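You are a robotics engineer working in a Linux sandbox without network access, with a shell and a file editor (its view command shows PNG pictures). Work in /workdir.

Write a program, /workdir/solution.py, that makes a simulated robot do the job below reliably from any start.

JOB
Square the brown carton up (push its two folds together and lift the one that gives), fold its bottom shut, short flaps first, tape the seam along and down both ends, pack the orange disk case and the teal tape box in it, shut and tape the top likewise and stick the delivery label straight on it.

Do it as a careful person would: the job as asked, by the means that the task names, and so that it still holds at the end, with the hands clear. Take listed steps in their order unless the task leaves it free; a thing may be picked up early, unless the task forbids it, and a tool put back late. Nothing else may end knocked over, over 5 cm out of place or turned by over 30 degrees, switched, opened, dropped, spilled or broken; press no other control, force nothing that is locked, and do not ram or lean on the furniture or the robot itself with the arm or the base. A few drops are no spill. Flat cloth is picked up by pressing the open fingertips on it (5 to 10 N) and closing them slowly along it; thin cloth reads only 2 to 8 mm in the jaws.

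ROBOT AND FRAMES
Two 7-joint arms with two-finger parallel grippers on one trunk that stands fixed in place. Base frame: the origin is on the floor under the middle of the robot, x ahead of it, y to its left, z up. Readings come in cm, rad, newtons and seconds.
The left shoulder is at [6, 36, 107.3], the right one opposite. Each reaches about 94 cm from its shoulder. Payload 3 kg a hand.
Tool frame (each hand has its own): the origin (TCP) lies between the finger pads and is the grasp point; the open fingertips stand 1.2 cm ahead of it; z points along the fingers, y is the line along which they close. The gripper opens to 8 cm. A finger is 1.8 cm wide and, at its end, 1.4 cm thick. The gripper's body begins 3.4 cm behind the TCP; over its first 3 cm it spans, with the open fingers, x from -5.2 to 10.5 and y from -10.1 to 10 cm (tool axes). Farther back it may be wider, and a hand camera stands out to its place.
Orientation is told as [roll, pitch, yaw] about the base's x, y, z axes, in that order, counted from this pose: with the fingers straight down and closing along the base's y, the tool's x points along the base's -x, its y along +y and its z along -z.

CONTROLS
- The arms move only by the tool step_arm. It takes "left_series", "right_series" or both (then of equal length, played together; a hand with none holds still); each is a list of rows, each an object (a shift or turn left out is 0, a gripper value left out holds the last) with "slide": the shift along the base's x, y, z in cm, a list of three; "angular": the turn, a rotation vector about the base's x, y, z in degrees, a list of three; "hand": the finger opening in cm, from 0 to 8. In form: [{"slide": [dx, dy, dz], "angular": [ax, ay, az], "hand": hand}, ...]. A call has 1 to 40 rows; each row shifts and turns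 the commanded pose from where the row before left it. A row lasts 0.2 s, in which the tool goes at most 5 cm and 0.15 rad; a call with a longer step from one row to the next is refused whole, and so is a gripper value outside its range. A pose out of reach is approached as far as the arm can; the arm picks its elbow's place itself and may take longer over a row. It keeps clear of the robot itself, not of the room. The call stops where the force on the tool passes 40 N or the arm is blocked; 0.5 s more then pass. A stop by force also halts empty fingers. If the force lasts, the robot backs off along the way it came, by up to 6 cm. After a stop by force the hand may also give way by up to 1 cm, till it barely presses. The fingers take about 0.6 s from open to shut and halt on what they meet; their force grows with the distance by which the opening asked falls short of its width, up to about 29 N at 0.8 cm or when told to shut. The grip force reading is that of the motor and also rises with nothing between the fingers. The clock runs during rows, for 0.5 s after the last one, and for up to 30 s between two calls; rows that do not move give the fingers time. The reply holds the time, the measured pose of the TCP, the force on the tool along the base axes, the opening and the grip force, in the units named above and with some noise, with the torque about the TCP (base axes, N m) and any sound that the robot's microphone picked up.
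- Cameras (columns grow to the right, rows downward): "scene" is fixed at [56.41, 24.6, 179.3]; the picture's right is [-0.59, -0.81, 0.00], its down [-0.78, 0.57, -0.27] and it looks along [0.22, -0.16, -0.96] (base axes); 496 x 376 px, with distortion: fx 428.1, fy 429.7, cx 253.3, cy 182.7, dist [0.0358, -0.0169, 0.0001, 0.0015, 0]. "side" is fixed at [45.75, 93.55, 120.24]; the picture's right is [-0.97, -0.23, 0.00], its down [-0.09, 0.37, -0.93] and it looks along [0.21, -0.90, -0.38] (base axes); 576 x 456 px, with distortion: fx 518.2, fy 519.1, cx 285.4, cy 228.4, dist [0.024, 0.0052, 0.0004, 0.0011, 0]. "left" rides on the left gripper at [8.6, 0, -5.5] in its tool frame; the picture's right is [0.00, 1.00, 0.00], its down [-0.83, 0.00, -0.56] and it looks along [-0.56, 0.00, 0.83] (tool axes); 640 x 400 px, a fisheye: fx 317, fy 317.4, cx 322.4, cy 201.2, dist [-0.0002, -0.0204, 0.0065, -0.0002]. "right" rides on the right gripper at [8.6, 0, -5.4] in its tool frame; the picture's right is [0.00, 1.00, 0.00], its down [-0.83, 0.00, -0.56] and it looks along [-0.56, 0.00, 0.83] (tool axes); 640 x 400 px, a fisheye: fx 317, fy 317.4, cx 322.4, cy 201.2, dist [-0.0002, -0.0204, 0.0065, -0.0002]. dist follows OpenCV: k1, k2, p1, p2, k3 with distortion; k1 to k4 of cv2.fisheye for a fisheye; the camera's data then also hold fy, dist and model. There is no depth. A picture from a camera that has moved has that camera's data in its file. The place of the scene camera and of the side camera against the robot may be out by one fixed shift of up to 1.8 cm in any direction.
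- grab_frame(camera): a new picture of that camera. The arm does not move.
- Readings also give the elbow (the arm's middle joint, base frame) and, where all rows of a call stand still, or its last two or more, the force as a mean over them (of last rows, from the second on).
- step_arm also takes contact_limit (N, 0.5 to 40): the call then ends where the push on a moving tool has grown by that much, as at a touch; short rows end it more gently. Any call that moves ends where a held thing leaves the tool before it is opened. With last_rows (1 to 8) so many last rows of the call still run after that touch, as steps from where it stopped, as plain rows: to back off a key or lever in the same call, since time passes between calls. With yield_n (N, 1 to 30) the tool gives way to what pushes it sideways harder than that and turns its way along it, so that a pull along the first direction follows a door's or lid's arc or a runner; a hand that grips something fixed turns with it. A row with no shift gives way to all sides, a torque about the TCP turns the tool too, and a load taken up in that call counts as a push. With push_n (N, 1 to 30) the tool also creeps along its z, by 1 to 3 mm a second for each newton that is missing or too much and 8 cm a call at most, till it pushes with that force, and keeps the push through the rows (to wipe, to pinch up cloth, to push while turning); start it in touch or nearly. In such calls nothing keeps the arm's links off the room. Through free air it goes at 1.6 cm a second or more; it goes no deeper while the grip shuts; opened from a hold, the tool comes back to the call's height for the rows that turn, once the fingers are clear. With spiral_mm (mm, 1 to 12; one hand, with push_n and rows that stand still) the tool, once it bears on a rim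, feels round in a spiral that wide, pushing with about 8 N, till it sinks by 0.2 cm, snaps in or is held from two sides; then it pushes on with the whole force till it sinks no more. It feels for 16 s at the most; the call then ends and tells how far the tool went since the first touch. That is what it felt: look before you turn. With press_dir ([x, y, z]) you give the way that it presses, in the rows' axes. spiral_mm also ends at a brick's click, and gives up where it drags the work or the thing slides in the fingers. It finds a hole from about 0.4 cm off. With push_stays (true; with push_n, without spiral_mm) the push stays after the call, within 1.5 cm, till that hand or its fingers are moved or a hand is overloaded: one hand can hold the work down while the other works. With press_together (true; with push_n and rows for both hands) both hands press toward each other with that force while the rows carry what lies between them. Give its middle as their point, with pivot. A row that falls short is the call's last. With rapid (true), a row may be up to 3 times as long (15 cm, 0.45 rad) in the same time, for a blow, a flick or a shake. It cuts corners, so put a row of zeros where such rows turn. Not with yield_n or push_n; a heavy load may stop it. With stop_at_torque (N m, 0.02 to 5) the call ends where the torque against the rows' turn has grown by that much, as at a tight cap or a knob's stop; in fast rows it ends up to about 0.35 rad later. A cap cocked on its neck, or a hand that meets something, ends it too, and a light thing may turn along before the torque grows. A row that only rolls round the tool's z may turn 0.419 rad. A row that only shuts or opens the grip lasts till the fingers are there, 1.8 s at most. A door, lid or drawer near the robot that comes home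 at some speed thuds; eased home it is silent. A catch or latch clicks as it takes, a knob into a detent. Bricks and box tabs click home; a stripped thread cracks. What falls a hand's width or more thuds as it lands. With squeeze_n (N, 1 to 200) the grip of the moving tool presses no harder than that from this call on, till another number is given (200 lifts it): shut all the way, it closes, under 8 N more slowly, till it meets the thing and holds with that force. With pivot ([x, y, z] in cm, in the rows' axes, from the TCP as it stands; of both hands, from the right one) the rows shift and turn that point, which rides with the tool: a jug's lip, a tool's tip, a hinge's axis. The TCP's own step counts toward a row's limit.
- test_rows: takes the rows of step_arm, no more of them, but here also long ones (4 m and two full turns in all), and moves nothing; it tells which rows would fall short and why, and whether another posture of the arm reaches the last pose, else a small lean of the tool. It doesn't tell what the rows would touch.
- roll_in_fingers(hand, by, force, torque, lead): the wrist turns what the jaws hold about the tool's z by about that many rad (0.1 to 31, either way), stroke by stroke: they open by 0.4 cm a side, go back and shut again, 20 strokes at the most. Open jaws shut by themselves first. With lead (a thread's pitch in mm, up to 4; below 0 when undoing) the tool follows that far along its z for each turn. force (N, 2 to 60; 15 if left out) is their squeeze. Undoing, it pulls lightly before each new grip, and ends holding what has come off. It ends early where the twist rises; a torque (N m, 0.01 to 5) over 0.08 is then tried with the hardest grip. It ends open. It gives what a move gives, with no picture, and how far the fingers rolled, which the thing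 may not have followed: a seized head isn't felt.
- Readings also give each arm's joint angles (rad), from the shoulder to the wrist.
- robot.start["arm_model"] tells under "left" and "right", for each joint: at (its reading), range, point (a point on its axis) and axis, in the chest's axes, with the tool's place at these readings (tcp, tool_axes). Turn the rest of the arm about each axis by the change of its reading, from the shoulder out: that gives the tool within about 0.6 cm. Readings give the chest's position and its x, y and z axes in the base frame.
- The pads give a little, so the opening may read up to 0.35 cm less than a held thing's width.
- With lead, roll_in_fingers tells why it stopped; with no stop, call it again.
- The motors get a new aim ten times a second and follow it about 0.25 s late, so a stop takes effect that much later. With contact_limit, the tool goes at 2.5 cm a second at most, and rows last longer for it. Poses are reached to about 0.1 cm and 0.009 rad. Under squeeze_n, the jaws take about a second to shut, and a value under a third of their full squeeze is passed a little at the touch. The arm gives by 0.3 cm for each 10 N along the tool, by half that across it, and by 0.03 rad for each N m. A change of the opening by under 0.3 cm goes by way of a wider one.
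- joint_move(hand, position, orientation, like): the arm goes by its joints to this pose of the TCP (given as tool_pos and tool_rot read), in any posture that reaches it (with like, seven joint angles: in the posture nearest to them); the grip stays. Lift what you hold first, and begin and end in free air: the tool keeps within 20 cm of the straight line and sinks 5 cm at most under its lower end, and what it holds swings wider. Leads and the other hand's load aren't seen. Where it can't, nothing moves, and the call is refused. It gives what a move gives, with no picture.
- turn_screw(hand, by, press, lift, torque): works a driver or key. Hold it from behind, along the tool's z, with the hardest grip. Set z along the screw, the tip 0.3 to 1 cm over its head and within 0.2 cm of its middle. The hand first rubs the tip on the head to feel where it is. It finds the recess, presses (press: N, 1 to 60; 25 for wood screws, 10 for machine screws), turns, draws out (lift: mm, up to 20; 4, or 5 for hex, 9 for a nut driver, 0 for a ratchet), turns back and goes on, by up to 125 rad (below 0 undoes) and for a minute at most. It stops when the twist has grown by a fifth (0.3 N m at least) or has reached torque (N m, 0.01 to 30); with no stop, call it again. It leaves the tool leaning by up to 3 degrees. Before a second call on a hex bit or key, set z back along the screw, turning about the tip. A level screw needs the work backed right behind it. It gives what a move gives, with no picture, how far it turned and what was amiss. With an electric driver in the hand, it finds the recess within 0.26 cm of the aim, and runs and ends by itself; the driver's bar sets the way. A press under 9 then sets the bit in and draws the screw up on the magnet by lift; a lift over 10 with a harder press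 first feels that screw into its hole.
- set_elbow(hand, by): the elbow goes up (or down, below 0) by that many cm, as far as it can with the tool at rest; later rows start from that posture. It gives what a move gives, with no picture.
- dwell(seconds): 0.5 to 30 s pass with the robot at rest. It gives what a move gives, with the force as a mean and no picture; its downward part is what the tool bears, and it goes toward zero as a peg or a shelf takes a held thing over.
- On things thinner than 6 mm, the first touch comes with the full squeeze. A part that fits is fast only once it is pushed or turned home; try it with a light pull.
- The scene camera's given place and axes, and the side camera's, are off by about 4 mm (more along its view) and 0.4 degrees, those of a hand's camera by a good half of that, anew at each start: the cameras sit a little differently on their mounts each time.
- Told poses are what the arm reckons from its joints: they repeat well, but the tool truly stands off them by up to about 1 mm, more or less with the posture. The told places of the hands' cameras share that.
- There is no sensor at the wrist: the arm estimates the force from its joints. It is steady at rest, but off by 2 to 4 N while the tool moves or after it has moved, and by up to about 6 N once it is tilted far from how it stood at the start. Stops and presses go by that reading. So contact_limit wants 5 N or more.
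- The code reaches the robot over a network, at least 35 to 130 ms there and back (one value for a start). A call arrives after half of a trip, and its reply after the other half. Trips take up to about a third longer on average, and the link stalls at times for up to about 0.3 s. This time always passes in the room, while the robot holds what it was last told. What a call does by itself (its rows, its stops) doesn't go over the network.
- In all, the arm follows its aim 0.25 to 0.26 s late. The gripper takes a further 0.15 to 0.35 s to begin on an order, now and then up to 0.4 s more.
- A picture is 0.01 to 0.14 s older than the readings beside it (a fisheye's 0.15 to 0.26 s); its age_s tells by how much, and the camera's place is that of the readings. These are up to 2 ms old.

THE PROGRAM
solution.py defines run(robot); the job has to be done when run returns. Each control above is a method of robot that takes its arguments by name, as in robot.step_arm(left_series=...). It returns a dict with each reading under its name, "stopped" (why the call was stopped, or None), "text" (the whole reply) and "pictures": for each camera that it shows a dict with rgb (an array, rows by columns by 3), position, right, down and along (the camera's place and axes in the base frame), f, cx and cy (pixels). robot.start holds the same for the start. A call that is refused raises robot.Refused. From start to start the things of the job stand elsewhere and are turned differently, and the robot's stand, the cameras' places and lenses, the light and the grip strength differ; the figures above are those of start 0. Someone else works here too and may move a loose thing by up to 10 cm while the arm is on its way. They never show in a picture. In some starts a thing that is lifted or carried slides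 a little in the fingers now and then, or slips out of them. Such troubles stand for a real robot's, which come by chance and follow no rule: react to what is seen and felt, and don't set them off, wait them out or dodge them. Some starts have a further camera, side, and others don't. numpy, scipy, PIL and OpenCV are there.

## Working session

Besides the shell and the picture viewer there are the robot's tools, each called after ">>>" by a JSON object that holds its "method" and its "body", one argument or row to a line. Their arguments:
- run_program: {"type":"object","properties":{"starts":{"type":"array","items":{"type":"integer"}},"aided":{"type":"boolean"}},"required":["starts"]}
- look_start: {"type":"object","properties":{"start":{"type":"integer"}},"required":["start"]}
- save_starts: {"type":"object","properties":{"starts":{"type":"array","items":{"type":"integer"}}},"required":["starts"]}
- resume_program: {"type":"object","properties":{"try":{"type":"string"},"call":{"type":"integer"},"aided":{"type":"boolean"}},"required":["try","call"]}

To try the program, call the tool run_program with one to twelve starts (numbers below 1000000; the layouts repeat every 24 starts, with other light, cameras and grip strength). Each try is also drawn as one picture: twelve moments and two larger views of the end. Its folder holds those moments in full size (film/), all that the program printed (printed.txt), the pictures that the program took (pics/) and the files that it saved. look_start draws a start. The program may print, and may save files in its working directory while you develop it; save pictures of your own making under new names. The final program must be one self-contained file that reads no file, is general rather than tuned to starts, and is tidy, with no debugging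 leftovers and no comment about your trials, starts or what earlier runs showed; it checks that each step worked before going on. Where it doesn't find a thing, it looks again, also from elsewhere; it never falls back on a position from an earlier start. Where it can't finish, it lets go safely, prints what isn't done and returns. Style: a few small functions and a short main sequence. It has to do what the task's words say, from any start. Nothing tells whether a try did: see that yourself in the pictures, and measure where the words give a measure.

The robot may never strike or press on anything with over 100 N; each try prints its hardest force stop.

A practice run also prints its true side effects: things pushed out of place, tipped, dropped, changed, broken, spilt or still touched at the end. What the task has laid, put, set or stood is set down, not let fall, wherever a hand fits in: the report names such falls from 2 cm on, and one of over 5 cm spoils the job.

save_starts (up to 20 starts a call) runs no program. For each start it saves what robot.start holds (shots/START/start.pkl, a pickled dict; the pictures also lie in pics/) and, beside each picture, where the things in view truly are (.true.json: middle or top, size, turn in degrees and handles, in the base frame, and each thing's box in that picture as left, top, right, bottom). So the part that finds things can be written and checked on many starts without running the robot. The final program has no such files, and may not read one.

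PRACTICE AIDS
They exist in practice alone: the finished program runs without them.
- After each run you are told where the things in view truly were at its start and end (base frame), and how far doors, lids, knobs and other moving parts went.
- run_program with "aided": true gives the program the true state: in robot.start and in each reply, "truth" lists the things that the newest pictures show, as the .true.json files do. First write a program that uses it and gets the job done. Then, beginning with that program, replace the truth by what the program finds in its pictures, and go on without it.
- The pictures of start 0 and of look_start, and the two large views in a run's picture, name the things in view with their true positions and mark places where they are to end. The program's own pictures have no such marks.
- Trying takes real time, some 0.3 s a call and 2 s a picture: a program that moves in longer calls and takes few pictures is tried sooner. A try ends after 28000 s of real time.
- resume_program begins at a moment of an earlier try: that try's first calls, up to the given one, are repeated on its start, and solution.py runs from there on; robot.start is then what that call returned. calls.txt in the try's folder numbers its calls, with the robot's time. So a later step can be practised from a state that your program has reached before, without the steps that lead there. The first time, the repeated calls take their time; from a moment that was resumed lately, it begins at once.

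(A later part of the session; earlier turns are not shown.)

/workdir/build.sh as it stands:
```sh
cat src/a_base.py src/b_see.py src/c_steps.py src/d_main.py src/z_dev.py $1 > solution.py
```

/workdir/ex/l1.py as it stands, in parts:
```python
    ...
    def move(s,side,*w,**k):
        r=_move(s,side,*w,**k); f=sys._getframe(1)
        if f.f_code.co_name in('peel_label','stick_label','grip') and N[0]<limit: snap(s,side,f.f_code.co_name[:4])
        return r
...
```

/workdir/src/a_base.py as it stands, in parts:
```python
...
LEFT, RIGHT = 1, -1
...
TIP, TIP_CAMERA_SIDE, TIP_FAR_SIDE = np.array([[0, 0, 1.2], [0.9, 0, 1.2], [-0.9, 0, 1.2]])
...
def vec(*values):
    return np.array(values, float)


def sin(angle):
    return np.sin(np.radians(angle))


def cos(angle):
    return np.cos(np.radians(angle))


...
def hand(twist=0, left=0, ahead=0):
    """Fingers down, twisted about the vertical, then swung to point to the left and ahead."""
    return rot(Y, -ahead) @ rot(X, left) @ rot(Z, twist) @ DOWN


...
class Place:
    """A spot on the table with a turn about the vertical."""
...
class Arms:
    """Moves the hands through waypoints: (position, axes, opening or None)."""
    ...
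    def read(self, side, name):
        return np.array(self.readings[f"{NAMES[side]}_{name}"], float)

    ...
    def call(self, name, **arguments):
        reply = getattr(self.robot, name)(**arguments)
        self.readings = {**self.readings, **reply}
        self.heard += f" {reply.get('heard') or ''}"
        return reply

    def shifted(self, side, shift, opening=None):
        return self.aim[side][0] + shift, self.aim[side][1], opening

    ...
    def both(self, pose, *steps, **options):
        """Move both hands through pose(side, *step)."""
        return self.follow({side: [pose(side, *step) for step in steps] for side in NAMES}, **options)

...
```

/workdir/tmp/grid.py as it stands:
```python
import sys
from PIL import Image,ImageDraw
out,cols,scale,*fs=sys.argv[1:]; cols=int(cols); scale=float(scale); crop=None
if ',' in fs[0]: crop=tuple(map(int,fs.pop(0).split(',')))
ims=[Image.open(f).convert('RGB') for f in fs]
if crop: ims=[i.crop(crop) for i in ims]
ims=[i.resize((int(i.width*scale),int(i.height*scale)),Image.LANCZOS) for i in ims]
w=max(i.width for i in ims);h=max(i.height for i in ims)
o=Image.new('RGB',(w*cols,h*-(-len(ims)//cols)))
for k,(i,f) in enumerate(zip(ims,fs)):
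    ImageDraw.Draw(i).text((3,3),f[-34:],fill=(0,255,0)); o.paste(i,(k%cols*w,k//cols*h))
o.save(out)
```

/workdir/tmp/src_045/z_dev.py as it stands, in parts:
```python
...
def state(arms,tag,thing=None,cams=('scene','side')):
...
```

View /workdir/runs/048_start47/film.png

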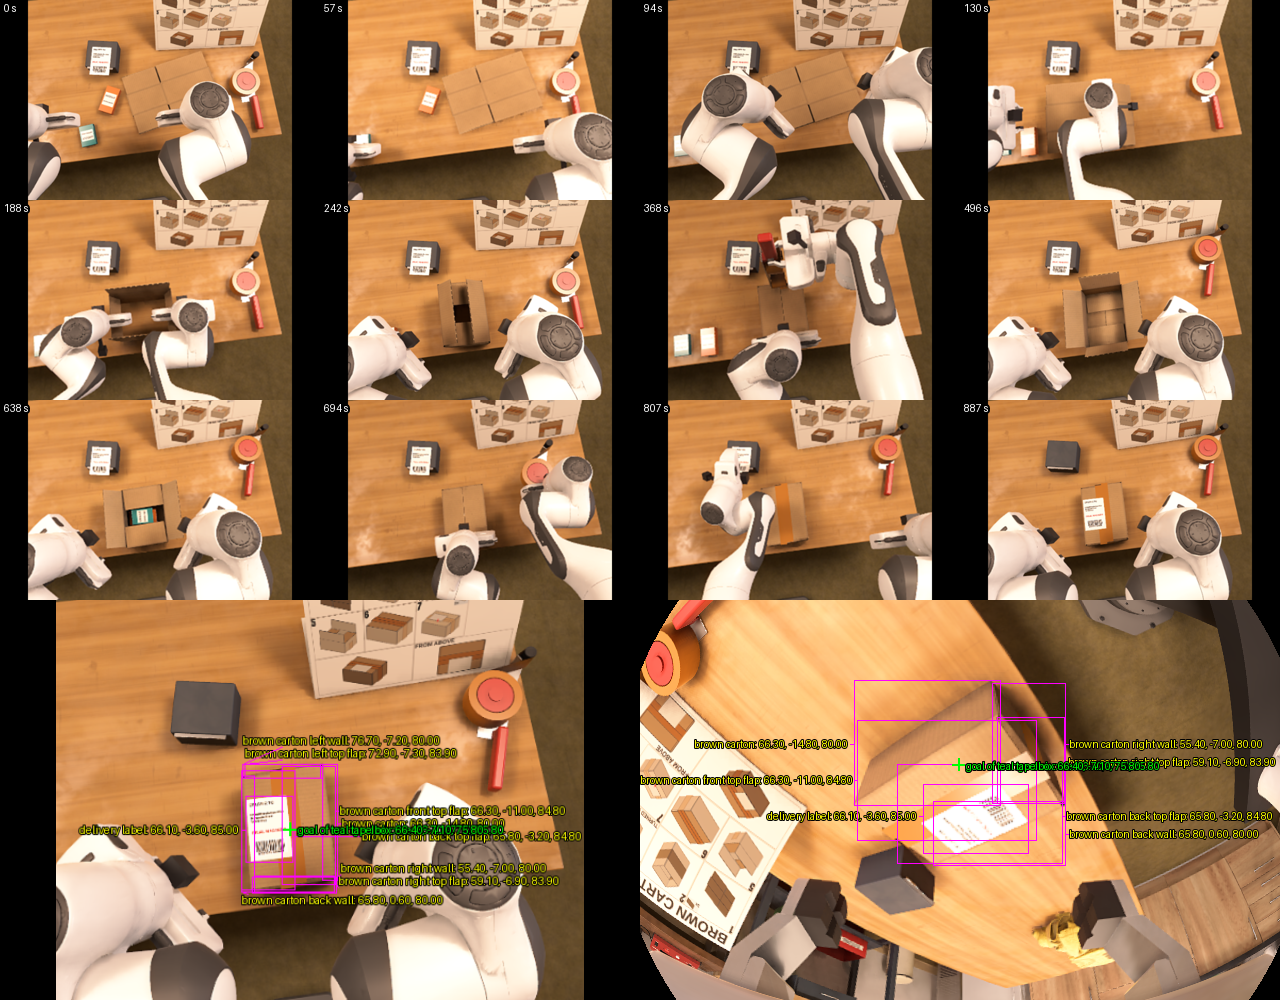

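```bash
cd /workdir; cat ex/l1.py | head -30; sed -n 293,302p runs/048_start45/calls.txt | cut -c1-150
cat > ex/h1.py <<'E'
def run(robot):
    arms=Arms(robot)
    state(arms,'now')
    for c in ('left','right'): arms.call('grab_frame',camera=c)
    for k in range(4):
        arms.move(LEFT,arms.shifted(LEFT,-0.25*Z),step=0.3); state(arms,f'down{k}'); print(arms.read(LEFT,'tool_pos'),arms.read(LEFT,'opening'))
E
sh build.sh ex/h1.py
```

```text
from PIL import Image
N=[0]
def snap(arms,side,tag):
    T={}
    for c in ('side',NAMES[side]):
        try:
            r=_call(arms,'grab_frame',camera=c); T.update(tdict(r.get('truth'))); Image.fromarray(r['pictures'][c]['rgb']).save(f's_{N[0]:02d}_{c}.png')
        except arms.robot.Refused: pass
    t=T.get('delivery label')
    print(N[0],tag,arms.read(side,'tool_pos'),'F',arms.read(side,'contact_force'),'o',arms.read(side,'opening'),t and (t['centre'],t['yaw'],t['tilt'],t['foot_top_z']),flush=True); N[0]+=1
def watch(limit):
    _move=Arms.move
    def move(s,side,*w,**k):
        r=_move(s,side,*w,**k); f=sys._getframe(1)
        if f.f_code.co_name in('peel_label','stick_label','grip') and N[0]<limit: snap(s,side,f.f_code.co_name[:4])
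        return r
    Arms.move=move
def run(robot):
    arms=Arms(robot); side=LEFT
    label=Place(82.03,13.25,25.8); box=Place(62.3,-9.6,0)
    make_room(arms,RIGHT,box); watch(12)
    peel_label(arms,side,label); stick_label(arms,side,box); snap(arms,side,'end')
293 619.9 s step_arm
294 622.5 s step_arm
295 625.6 s step_arm
296 627.0 s step_arm
297 628.1 s step_arm
298 629.5 s step_arm
299 631.1 s step_arm
300 633.1 s step_arm
301 635.7 s step_arm
302 638.2 s step_arm
```

>>> {"method": "resume_program", "body": {
  "try": "048_start45",
  "call": 299,
  "aided": true
}}

```text
start 45: the program ran to its end; ended at 635 s after 16 calls; force stops 0; side effects: delivery front top is still touched; delivery gun is still touched; delivery back top is still touched; picture: runs/049_start45/film.png
truly, at the start (base frame, cm): brown carton middle [66.6, -15.0, 75.2], turned -98.0 degrees; orange disk case middle [65.6, 4.2, 76.7], turned 127.0 degrees; brown carton inside top [62.4, -14.4, 82.8], turned -98.0 degrees; teal tape box middle [60.5, 16.9, 76.2], turned 28.0 degrees; delivery label middle [89.7, 13.7, 82.5], turned -119.0 degrees; brown carton back bottom flap middle [55.9, -28.6, 76.1], turned to 0.0 degrees (shut 90.0, open 0.0); brown carton back wall middle [64.4, -29.9, 76.1], turned to 178.0 degrees (shut 90.0, open 0.0); brown carton right bottom flap middle [55.9, -31.7, 75.4], turned to -0.0 degrees (shut 90.0, open 0.0); brown carton right wall middle [64.0, -32.9, 75.4], turned to 2.0 degrees (shut 90.0, open 0.0); brown carton front bottom flap middle [58.1, -13.8, 75.2], turned to 0.0 degrees (shut 90.0, open 0.0); brown carton left bottom flap middle [58.9, -10.9, 75.8], turned to 0.0 degrees (shut 90.0, open 0.0); brown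 carton back top flap middle [73.0, -31.1, 76.1], turned to 0.0 degrees (shut 90.0, open 0.0); brown carton left wall middle [67.0, -12.1, 75.8], turned to 2.0 degrees (shut 90.0, open 0.0); brown carton right top flap middle [72.2, -34.0, 75.4], turned to -0.0 degrees (shut 90.0, open 0.0); brown carton front top flap middle [75.2, -16.3, 75.2], turned to 0.0 degrees (shut 90.0, open 0.0); brown carton left top flap middle [75.2, -13.2, 75.8], turned to 0.0 degrees (shut 90.0, open 0.0)
truly, at the end (base frame, cm): brown carton middle [64.6, -13.7, 80.0], turned 173.0 degrees; brown carton inside top [65.5, -6.1, 75.8], turned 173.0 degrees; teal tape box middle [65.3, -5.4, 80.0], turned 173.0 degrees; delivery label middle [89.7, 13.7, 82.5], turned -119.0 degrees; brown carton right top flap middle [58.3, -5.1, 83.9], turned to 98.0 degrees (shut 90.0, open 0.0); red tape gun middle [71.9, -36.3, 89.8], turned 0.0 degrees; brown carton front top flap middle [65.0, -10.4, 86.5], turned to 62.7 degrees (shut 90.0, open 0.0); brown carton right wall middle [54.6, -4.8, 80.0], turned to 87.4 degrees (shut 90.0, open 0.0); brown carton back top flap middle [65.4, -1.0, 87.6], turned to 42.6 degrees (shut 90.0, open 0.0); brown carton front bottom flap middle [65.1, -9.9, 75.2], turned to 90.3 degrees (shut 90.0, open 0.0); brown carton back wall middle [65.8, 1.6, 80.0], turned to 92.6 degrees (shut 90.0, open 0.0); brown carton left top flap middle [72.0, -7.0, 83.8], turned to 99.7 degrees (shut 90.0, open 0.0); brown carton left bottom flap middle [72.0, -7.0, 75.9], turned to 94.6 degrees (shut 90.0, open 0.0); brown carton left wall middle [75.8, -7.3, 80.0], turned to 87.4 degrees (shut 90.0, open 0.0); carton leaflet middle [107.1, -32.5, 88.3], turned -90.0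 degrees; label feeder middle [92.0, 12.5, 78.7], turned -119.0 degrees
truly, parts that move: brown carton back bottom flap turns from 90 (shut) to 0 (open) degrees: 0 at the start, 0 to 90.5 on the way, 90.2 at the end; brown carton back wall turns from 90 (shut) to 0 (open) degrees: 178 at the start, 45 to 178 on the way, 92.6 at the end; brown carton right bottom flap turns from 90 (shut) to 0 (open) degrees: -0 at the start, -0 to 162.9 on the way, 93.2 at the end; brown carton right wall turns from 90 (shut) to 0 (open) degrees: 2 at the start, 2 to 135 on the way, 87.4 at the end; brown carton front bottom flap turns from 90 (shut) to 0 (open) degrees: 0 at the start, -2 to 90.5 on the way, 90.3 at the end; brown carton left bottom flap turns from 90 (shut) to 0 (open) degrees: 0 at the start, 0 to 165.2 on the way, 94.6 at the end; brown carton back top flap turns from 90 (shut) to 0 (open) degrees: 0 at the start, -98 to 85 on the way, 42.6 at the end; brown carton left wall turns from 90 (shut) to 0 (open) degrees: 2 at the start, 2 to 135 on the way, 87.4 at the end
now #2 65.19 -6.05 -6.8 z 5.00 th 87.4 Kb=90 fb=90 lb=95 rb=93 Kt=38 ft=60 lt=100 rt=98 FL [-3.1 -0.8 13.8] FR [ 1.1 -0.3 -3.3]
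down0 #7 65.19 -6.04 -6.8 z 5.01 th 87.4 fb=90 lb=95 Kt=39 ft=60 lt=100 rt=98 FL [-3.1  0.8 17.6] FR [ 1.  -0.5 -3.6]
[57.7  -8.16 87.85] 4.02
down1 #10 65.19 -6.05 -6.8 z 5.00 th 87.4 fb=90 lb=95 Kt=40 ft=61 lt=100 rt=98 FL [-3.6  0.1 20.1] FR [ 1.  -0.6 -3.3]
[57.7  -8.14 87.8 ] 4.02
down2 #13 65.19 -6.04 -6.8 z 5.01 th 87.4 fb=90 lb=95 Kt=42 ft=62 lt=100 rt=98 FL [-5.   1.1 24.4] FR [ 0.8 -1.1 -2.9]
[57.7  -8.08 87.74] 4.02
down3 #16 65.19 -6.05 -6.8 z 5.00 th 87.4 fb=90 lb=95 Kt=43 ft=63 lt=100 rt=98 FL [-5.2  2.6 26.9] FR [ 0.7 -0.9 -3. ]
[57.7  -8.05 87.66] 4.02
```

```bash
cd /workdir; ls runs/049_start45/pics; python3 tmp/grid.py tmp/o.png 2 1 runs/049_start45/pics/*left.png runs/049_start45/pics/*right.png $(ls runs/049_start45/pics/*scene.png | tail -1) $(ls runs/049_start45/pics/*side.png | tail -1)
```

```text
342_scene.json
342_scene.png
343_side.json
343_side.png
344_left.json
344_left.png
345_right.json
345_right.png
347_scene.json
347_scene.png
348_side.json
348_side.png
350_scene.json
350_scene.png
351_side.json
351_side.png
353_scene.json
353_scene.png
354_side.json
354_side.png
356_scene.json
356_scene.png
357_side.json
357_side.png
```

View /workdir/tmp/o.png

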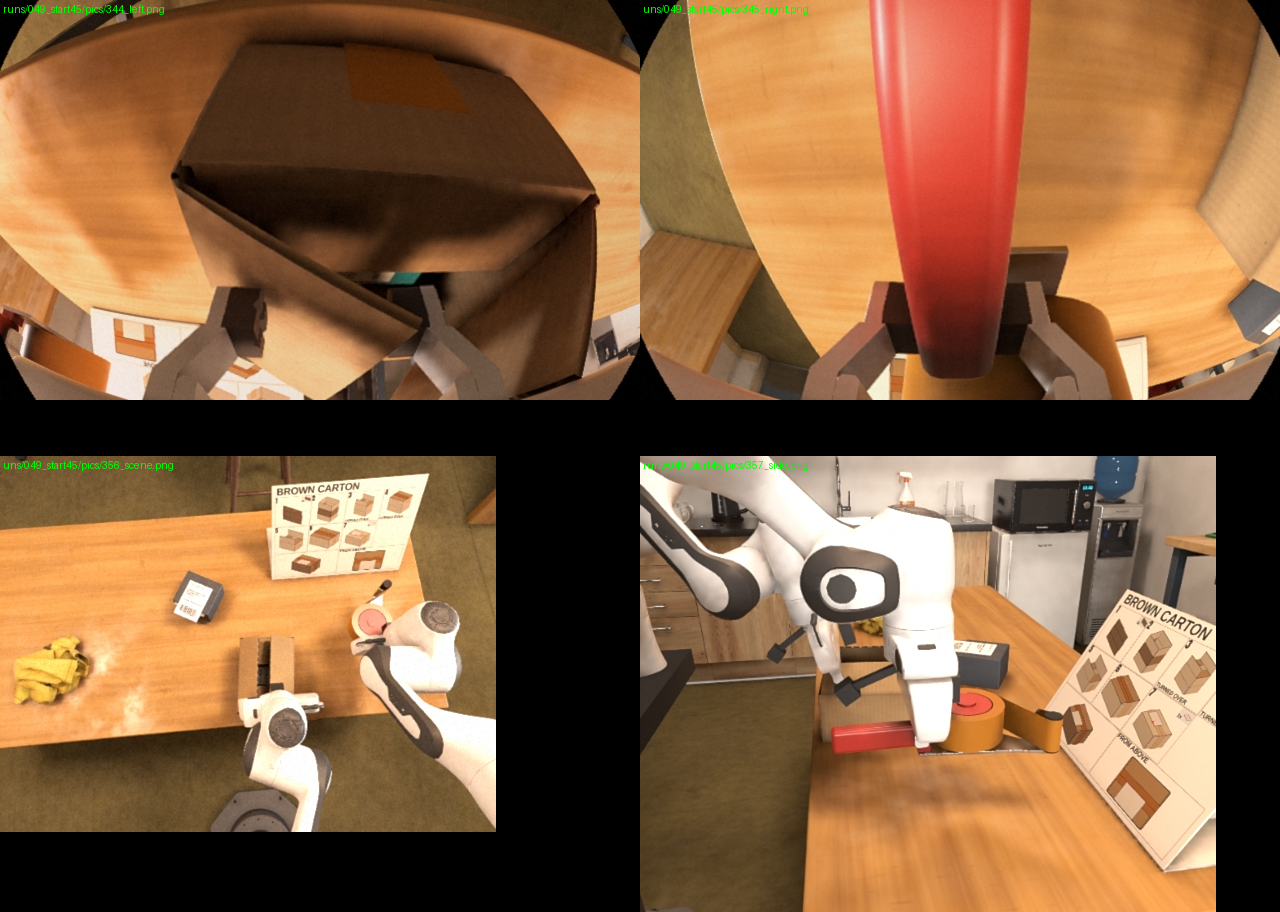

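```bash
cd /workdir; cat > ex/h2.py <<'E'
def run(robot):
    arms=Arms(robot); box=Place(65.2,-7.7,-1); hinge=9.8
    def pose(side, angle, gap=0):
        tilt = np.interp(angle, [-45, 20], [60, 40])
        off = 0.175 + 0.9 * abs(cos(tilt + angle)) + gap
        y, z = 7.675 - 5.2 * sin(angle) + off * cos(angle), hinge + 5.2 * cos(angle) + off * sin(angle)
        return box.pose(vec(0, side * y, z), hand(-90 * side, -tilt * side), None, TIP)
    first=-50
    for top,wait in ((90,0),(90,5),(90,15),(97,0),(97,5),(103,5),(103,15)):
        arms.both(pose, *[(angle,) for angle in [*range(first, 89, 10),top]], step=1.2); first=20
        if wait: arms.call('dwell',seconds=wait)
        state(arms,f'held {top} {wait}')
        arms.both(pose, (70, 1), (45, 2),(15,1), step=2)
        state(arms,'   after'); arms.call('dwell',seconds=20); state(arms,'   later')
E
sh build.sh ex/h2.py
```

```text
(no output)
```

>>> {"method": "resume_program", "body": {
  "try": "048_start45",
  "call": 273,
  "aided": true
}}

```text
start 45: the program crashed; ended at 745 s after 49 calls; force stops 1, the hardest at 40 N; side effects: delivery back top is still touched; delivery front top is still touched; picture: runs/050_start45/film.png
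truly, at the start (base frame, cm): brown carton middle [66.6, -15.0, 75.2], turned -98.0 degrees; orange disk case middle [65.6, 4.2, 76.7], turned 127.0 degrees; brown carton inside top [62.4, -14.4, 82.8], turned -98.0 degrees; teal tape box middle [60.5, 16.9, 76.2], turned 28.0 degrees; delivery label middle [89.7, 13.7, 82.5], turned -119.0 degrees; brown carton back bottom flap middle [55.9, -28.6, 76.1], turned to 0.0 degrees (shut 90.0, open 0.0); brown carton back wall middle [64.4, -29.9, 76.1], turned to 178.0 degrees (shut 90.0, open 0.0); brown carton right bottom flap middle [55.9, -31.7, 75.4], turned to -0.0 degrees (shut 90.0, open 0.0); brown carton right wall middle [64.0, -32.9, 75.4], turned to 2.0 degrees (shut 90.0, open 0.0); brown carton front bottom flap middle [58.1, -13.8, 75.2], turned to 0.0 degrees (shut 90.0, open 0.0); brown carton left bottom flap middle [58.9, -10.9, 75.8], turned to 0.0 degrees (shut 90.0, open 0.0); brown carton back top flap middle [73.0, -31.1, 76.1], turned to 0.0 degrees (shut 90.0, open 0.0); brown carton left wall middle [67.0, -12.1, 75.8], turned to 2.0 degrees (shut 90.0, open 0.0); brown carton right top flap middle [72.2, -34.0, 75.4], turned to -0.0 degrees (shut 90.0, open 0.0); brown carton front top flap middle [75.2, -16.3, 75.2], turned to 0.0 degrees (shut 90.0, open 0.0); brown carton left top flap middle [75.2, -13.2, 75.8], turned to 0.0 degrees (shut 90.0, open 0.0)
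truly, at the end (base frame, cm): brown carton middle [65.4, -15.4, 80.0], turned 179.0 degrees; orange disk case middle [65.3, -7.3, 77.1], turned -1.0 degrees; brown carton inside top [65.6, -7.7, 75.8], turned 179.0 degrees; teal tape box middle [65.3, -7.0, 80.0], turned 179.0 degrees; delivery label middle [89.7, 13.7, 82.5], turned -119.0 degrees; brown carton front top flap middle [65.5, -11.6, 84.8], turned to 89.3 degrees (shut 90.0, open 0.0); brown carton back top flap middle [65.0, -3.9, 84.9], turned to 88.4 degrees (shut 90.0, open 0.0); brown carton back wall middle [65.0, 0.0, 80.0], turned to 92.6 degrees (shut 90.0, open 0.0); brown carton right top flap middle [58.3, -7.4, 83.9], turned to 98.2 degrees (shut 90.0, open 0.0); brown carton left top flap middle [72.2, -8.0, 83.7], turned to 100.0 degrees (shut 90.0, open 0.0); brown carton front bottom flap middle [65.5, -11.6, 75.2], turned to 90.1 degrees (shut 90.0, open 0.0); brown carton back bottom flap middle [65.0, -3.9, 75.2], turned to 90.0 degrees (shut 90.0, open 0.0); brown carton left wall middle [75.9, -7.9, 80.0], turned to 87.4 degrees (shut 90.0, open 0.0); brown carton right wall middle [54.5, -7.5, 80.0], turned to 87.4 degrees (shut 90.0, open 0.0); brown carton left bottom flap middle [72.1, -8.0, 75.9], turned to 94.6 degrees (shut 90.0, open 0.0); label feeder middle [92.0, 12.5, 78.7], turned -119.0 degrees
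truly, parts that move: brown carton back bottom flap turns from 90 (shut) to 0 (open) degrees: 0 at the start, 0 to 90.5 on the way, 90 at the end; brown carton back wall turns from 90 (shut) to 0 (open) degrees: 178 at the start, 45 to 178 on the way, 92.6 at the end; brown carton right bottom flap turns from 90 (shut) to 0 (open) degrees: -0 at the start, -0 to 162.9 on the way, 93.3 at the end; brown carton right wall turns from 90 (shut) to 0 (open) degrees: 2 at the start, 2 to 135 on the way, 87.4 at the end; brown carton front bottom flap turns from 90 (shut) to 0 (open) degrees: 0 at the start, -2 to 90.5 on the way, 90.1 at the end; brown carton left bottom flap turns from 90 (shut) to 0 (open) degrees: 0 at the start, 0 to 165.2 on the way, 94.6 at the end; brown carton back top flap turns from 90 (shut) to 0 (open) degrees: 0 at the start, -98 to 90.5 on the way, 88.4 at the end; brown carton left wall turns from 90 (shut) to 0 (open) degrees: 2 at the start, 2 to 135 on the way, 87.4 at the end
3 -0.9 z 5.00 th 87.4 Kb=90 fb=90 lb=95 Kt=87 ft=87 lt=100 rt=98 FL [3.2 2.9 9.6] FR [ 3.3 -5.1  5.5]
   after #16 65.19 -7.73 -0.9 z 5.01 th 87.4 Kb=90 fb=90 lb=95 Kt=45 ft=46 lt=100 rt=98 FL [ 1.4 -0.3  2.9] FR [ 4.8 -1.3  0. ]
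   later #19 65.19 -7.73 -0.9 z 5.01 th 87.4 Kb=90 fb=90 lb=95 Kt=45 ft=46 lt=100 rt=98 FL [0.8 0.  2.5] FR [ 4.1 -1.5 -0.2]
held 90 15 #23 65.19 -7.72 -1.0 z 5.01 th 87.4 Kb=90 fb=90 lb=95 Kt=88 ft=87 lt=100 rt=98 FL [1.2 3.  9.4] FR [ 2.6 -2.5  4.6]
   after #26 65.19 -7.72 -1.0 z 5.01 th 87.4 Kb=90 fb=90 lb=95 Kt=48 ft=47 lt=100 rt=98 FL [ 0.6 -1.3  3.2] FR [ 4.1 -1.3 -1.4]
   later #29 65.19 -7.72 -1.0 z 5.01 th 87.4 Kb=90 fb=90 lb=95 Kt=48 ft=47 lt=100 rt=98 FL [ 0.9 -0.9  3.2] FR [ 3.1 -0.5 -0.6]
held 97 0 #32 65.20 -7.70 -1.1 z 5.01 th 87.4 Kb=90 fb=90 lb=95 Kt=90 ft=91 lt=100 rt=98 FL [-0.5  3.8 15.3] FR [ 2.  -5.8 10.1]
   after #35 65.19 -7.70 -1.1 z 5.00 th 87.4 Kb=90 fb=90 lb=95 Kt=48 ft=48 lt=100 rt=98 FL [ 2.4 -1.3  4.5] FR [ 4.3  0.1 -0.8]
   later #38 65.19 -7.70 -1.1 z 5.00 th 87.4 Kb=90 fb=90 lb=95 Kt=48 ft=48 lt=100 rt=98 FL [ 1.2 -0.9  3.7] FR [ 3.8 -0.3  2. ]
held 97 5 #42 65.20 -7.70 -1.1 z 5.01 th 87.4 Kb=90 fb=90 lb=95 Kt=90 ft=91 lt=100 rt=98 FL [-0.1  6.5 14.2] FR [ 0.2 -5.3 10.8]
   after #45 65.20 -7.70 -1.1 z 5.00 th 87.4 Kb=90 fb=90 lb=95 Kt=50 ft=50 lt=100 rt=98 FL [ 1.1 -0.3  3.5] FR [ 3.4 -1.6 -0.6]
   later #48 65.20 -7.70 -1.1 z 5.00 th 87.4 Kb=90 fb=90 lb=95 Kt=50 ft=50 lt=100 rt=98 FL [ 2.4 -1.3  2.8] FR [ 3.7 -1.3  0.8]
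Traceback (most recent call last):
  File "solution.py", line 1050, in run
    arms.both(pose, *[(angle,) for angle in [*range(first, 89, 10),top]], step=1.2); first=20
    ~~~~~~~~~^^^^^^^^^^^^^^^^^^^^^^^^^^^^^^^^^^^^^^^^^^^^^^^^^^^^^^^^^^^^^^^^^^^^^^
  File "solution.py", line 156, in both
    return self.follow({side: [pose(side, *step) for step in steps] for side in NAMES}, **options)
           ~~~~~~~~~~~^^^^^^^^^^^^^^^^^^^^^^^^^^^^^^^^^^^^^^^^^^^^^^^^^^^^^^^^^^^^^^^^^^^^^^^^^^^^
  File "solution.py", line 148, in follow
    raise Failed(stopped or "a hand fell short of its pose")
<run_path>.Failed: stopped in row 10 (right hand): the force on the tool passed its limit at 40 N (the readings are from after the stop); the commanded pose is now the measured one
```

```bash
cd /workdir; grep -E "^#(12[5-9]|13[0-2]) " runs/048_start35/moves.txt | cut -c1-220; grep -E "^#(128|129) " -A16 runs/048_start35/texts.txt | grep -E "^#|elbow|joint|reach|tool_pos" | cut -c1-250; grep -E "hold_shut:623|tape_seam:693" runs/048_start35/moves.txt | cut -c1-200; for k in $(grep -E "hold_shut:623" runs/048_start35/moves.txt | cut -d' ' -f1); do grep -E "^$k " -A16 runs/048_start35/texts.txt | grep -E "elbow" | tr '\n' ' '; echo; done; cat tmp/dry.py | head -80
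```

```text
#126 take:471 t274.6 | l p[52.03 29.94 109.05] F[0.5 0.9 -0.3] o7.99 g0 | r p[73.69 -52.39 78.04] F[0.3 -0.6 -2.4] o7.99 g0  
#127 take:472 t276.0 | l p[52.03 29.94 109.05] F[0.3 0.7 -0.2] o7.99 g0 | r p[73.7 -52.44 78.03] F[-0.7 -0.3 -1.2] o2.21 g25  
#128 tape_seam:693 t278.3 | l p[52.05 29.93 109.04] F[0.9 1.1 -0.2] o7.99 g0 | r p[66.3 -39.97 90.01] F[0.1 0.9 -5.0] o2.21 g25  
#129 hold_shut:623 t281.1 | l p[55.63 -9.66 107.56] F[-0.3 1.7 0.4] o7.99 g0 | r p[66.28 -40.0 89.98] F[0.3 0.7 -3.8] o2.21 g26  
#130 back_off:493 t283.6 | l p[55.65 -9.7 107.55] F[-0.4 1.2 -0.1] o7.99 g0 | r p[66.32 -40.0 103.9] F[0.5 0.6 -4.1] o2.21 g25  
#131 back_off:493 t284.6 | l p[55.66 -9.62 110.61] F[-0.8 2.3 -1.9] o7.99 g0 | r p[66.3 -40.02 103.94] F[1.1 1.4 -4.7] o2.21 g25  
#132 put_back:481 t287.1 | l p[55.59 -9.68 110.61] F[-0.4 1.8 -0.7] o7.99 g0 | r p[73.64 -52.57 90.03] F[0.5 -0.4 -4.6] o2.21 g25  
#128 time_s: 278.3
left_tool_pos: [52.05, 29.93, 109.04]
left_joint angles: [-0.682, -0.363, 0.749, 2.297, 0.271, 1.136, -0.087]
left_elbow: [5.21, 28.09, 139.0]
right_tool_pos: [66.3, -39.97, 90.01]
right_joint angles: [0.885, 0.707, -1.042, 1.958, 0.759, 0.944, -0.55]
right_elbow: [26.5, -22.21, 128.59]
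#129 time_s: 281.1
left_tool_pos: [55.63, -9.66, 107.56]
left_joint angles: [-0.079, 0.496, 1.035, 1.691, -0.698, 1.107, 1.152]
left_elbow: [25.29, 30.42, 133.1]
left hand out of reach, approached as far as the arm can: row 11 (row 11: the arm would meet the other arm; short by 0.3 cm and 0.0 rad)
right_tool_pos: [66.28, -40.0, 89.98]
right_joint angles: [0.883, 0.707, -1.04, 1.958, 0.759, 0.942, -0.552]
#128 tape_seam:693 t278.3 | l p[52.05 29.93 109.04] F[0.9 1.1 -0.2] o7.99 g0 | r p[66.3 -39.97 90.01] F[0.1 0.9 -5.0] o2.21 g25  
#129 hold_shut:623 t281.1 | l p[55.63 -9.66 107.56] F[-0.3 1.7 0.4] o7.99 g0 | r p[66.28 -40.0 89.98] F[0.3 0.7 -3.8] o2.21 g26  
#154 tape_seam:693 t321.2 | l p[52.0 29.91 108.97] F[-0.2 -0.4 0.5] o7.99 g0 | r p[66.25 -40.05 89.91] F[1.6 1.2 -6.0] o2.18 g25  
#155 hold_shut:623 t324.6 | l p[55.66 -10.01 99.1] F[0.7 1.8 0.9] o7.99 g0 | r p[66.33 -40.01 89.94] F[1.1 1.2 -2.4] o2.18 g25  
#367 tape_seam:693 t726.6 | l p[51.98 29.99 109.0] F[0.1 0.6 0.0] o7.99 g0 | r p[66.12 -39.79 89.97] F[2.1 0.2 -2.8] o2.21 g25  
#368 hold_shut:623 t730.0 | l p[55.35 -9.76 91.66] F[0.5 0.4 0.1] o7.99 g0 | r p[66.12 -39.76 89.98] F[1.9 0.2 -5.3] o2.21 g25  
left_elbow: [25.29, 30.42, 133.1] 
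left_elbow: [11.61, 13.79, 130.61] right_elbow: [24.59, -50.59, 129.79] 
left_elbow: [15.68, 14.9, 130.2] right_elbow: [26.3, -22.79, 129.2] 
# offline reach / clearance test: python3 tmp/dry.py layout...
import sys,warnings,os,pickle,io,contextlib; sys.path.insert(0,'/workdir/dev'); warnings.simplefilter('ignore'); os.chdir('/workdir/tmp')
import mock
from scipy.spatial import cKDTree
exec(compile(''.join(open(f'/workdir/src/{f}.py').read() for f in('a_base','b_see','c_steps','d_main')),'solution.py','exec'))
LAY=pickle.load(open('layouts.pkl','rb'))
def go(n):
    global find,match,search,table_edge,Picture,tape_runs_down
    edge,L=LAY[n]; m=mock.Mock(quiet=True); _st=m.step_arm; W={FLAT:Place(*L['flat']),GUN:Place(*L['gun']),LABEL:Place(*L['label']),CASE:Place(*L['case']),TAPE_BOX:Place(*L['teal'])}
    print('== layout',n,round(edge),{k:np.round(v).astype(int).tolist() for k,v in L.items()},flush=True)
    def cloud(p,*b): return np.array([p.point(q) for q in mock.box(*b,st=1)])
    OB={'feeder':cKDTree(np.vstack([cloud(W[LABEL],(-3.3,8.3),(-6,6),(0,7.4)),cloud(W[LABEL],(-5.7,0),(-3.8,3.8),(7.4,7.5))])),
        'gun':cKDTree(np.vstack([cloud(W[GUN],(-10.6,2.3),(-1.1,1.1),(1.6,4.2)),cloud(W[GUN],(4.5,12),(-1.2,6.4),(0,5.8)),cloud(W[GUN],(12,20),(-5,0),(0,5.8))]))}
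    said=set()
    def st(**k):
        f=sys._getframe(1); names=[]
        while f.f_code.co_name in('call','follow','move','both','grip','roll','release'): f=f.f_back
        g=f
        while g: names.append(g.f_code.co_name); g=g.f_back
        o=io.StringIO(); near={}
        n=len(k.get('left_series') or k.get('right_series'))
        with contextlib.redirect_stdout(o):
            for i in range(0,n,3):
                r=_st(**{a:b[i:i+3] for a,b in k.items() if 'series' in a})
                for h in('left','right'):
                    if h+'_series' not in k: continue
                    P=m.pts(h)
                    for name,t in OB.items():
                        if name=='gun' and h=='right' and 'tape_seam' in names or name=='feeder' and 'peel_label' in names: continue
                        near[h[0]+' '+name]=min(near.get(h[0]+' '+name,99),t.query(P)[0].min())
        lines=o.getvalue().strip().split('\n'); msg=max(lines,key=lambda l:sum(float(x.split()[0]) for x in l.split('err ')[1:])) if lines[0] else ''
        msg+=''.join(f' NEAR {a} {b:.1f}' for a,b in near.items() if b<2)
        key=(names[0],f.f_lineno,names[1])
        if msg and key not in said: said.add(key); print(' ',names[1],names[0],f.f_lineno,msg.replace('!! ','').replace('margin','m'),flush=True)
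        if 'contact_limit' in k and names[0] in('slide','run_tape'): r['stopped']='as much as was asked'
        return r
    m.step_arm=st
    class Picture:
        def __init__(s,*a): pass
    def fnd(arms,*gs):
        thing,place=gs[0]; look(arms,thing,place); return thing,place
    find=fnd; match=lambda p,t,g,s:(1,t,g); search=lambda p,t:(1,t,W[t]); table_edge=lambda p:edge
    def trd(*a):
        try: TRD(*a)
        except AttributeError: pass
        return True
    tape_runs_down=trd
    def grip(s,side,force):
        w=5.5 if force==25 else 2.2; s.move(side,s.shifted(side,0,w)); return w
    Arms.grip=grip
    run(m)
TRD=tape_runs_down
for n in sys.argv[1:]: go(int(n))
```

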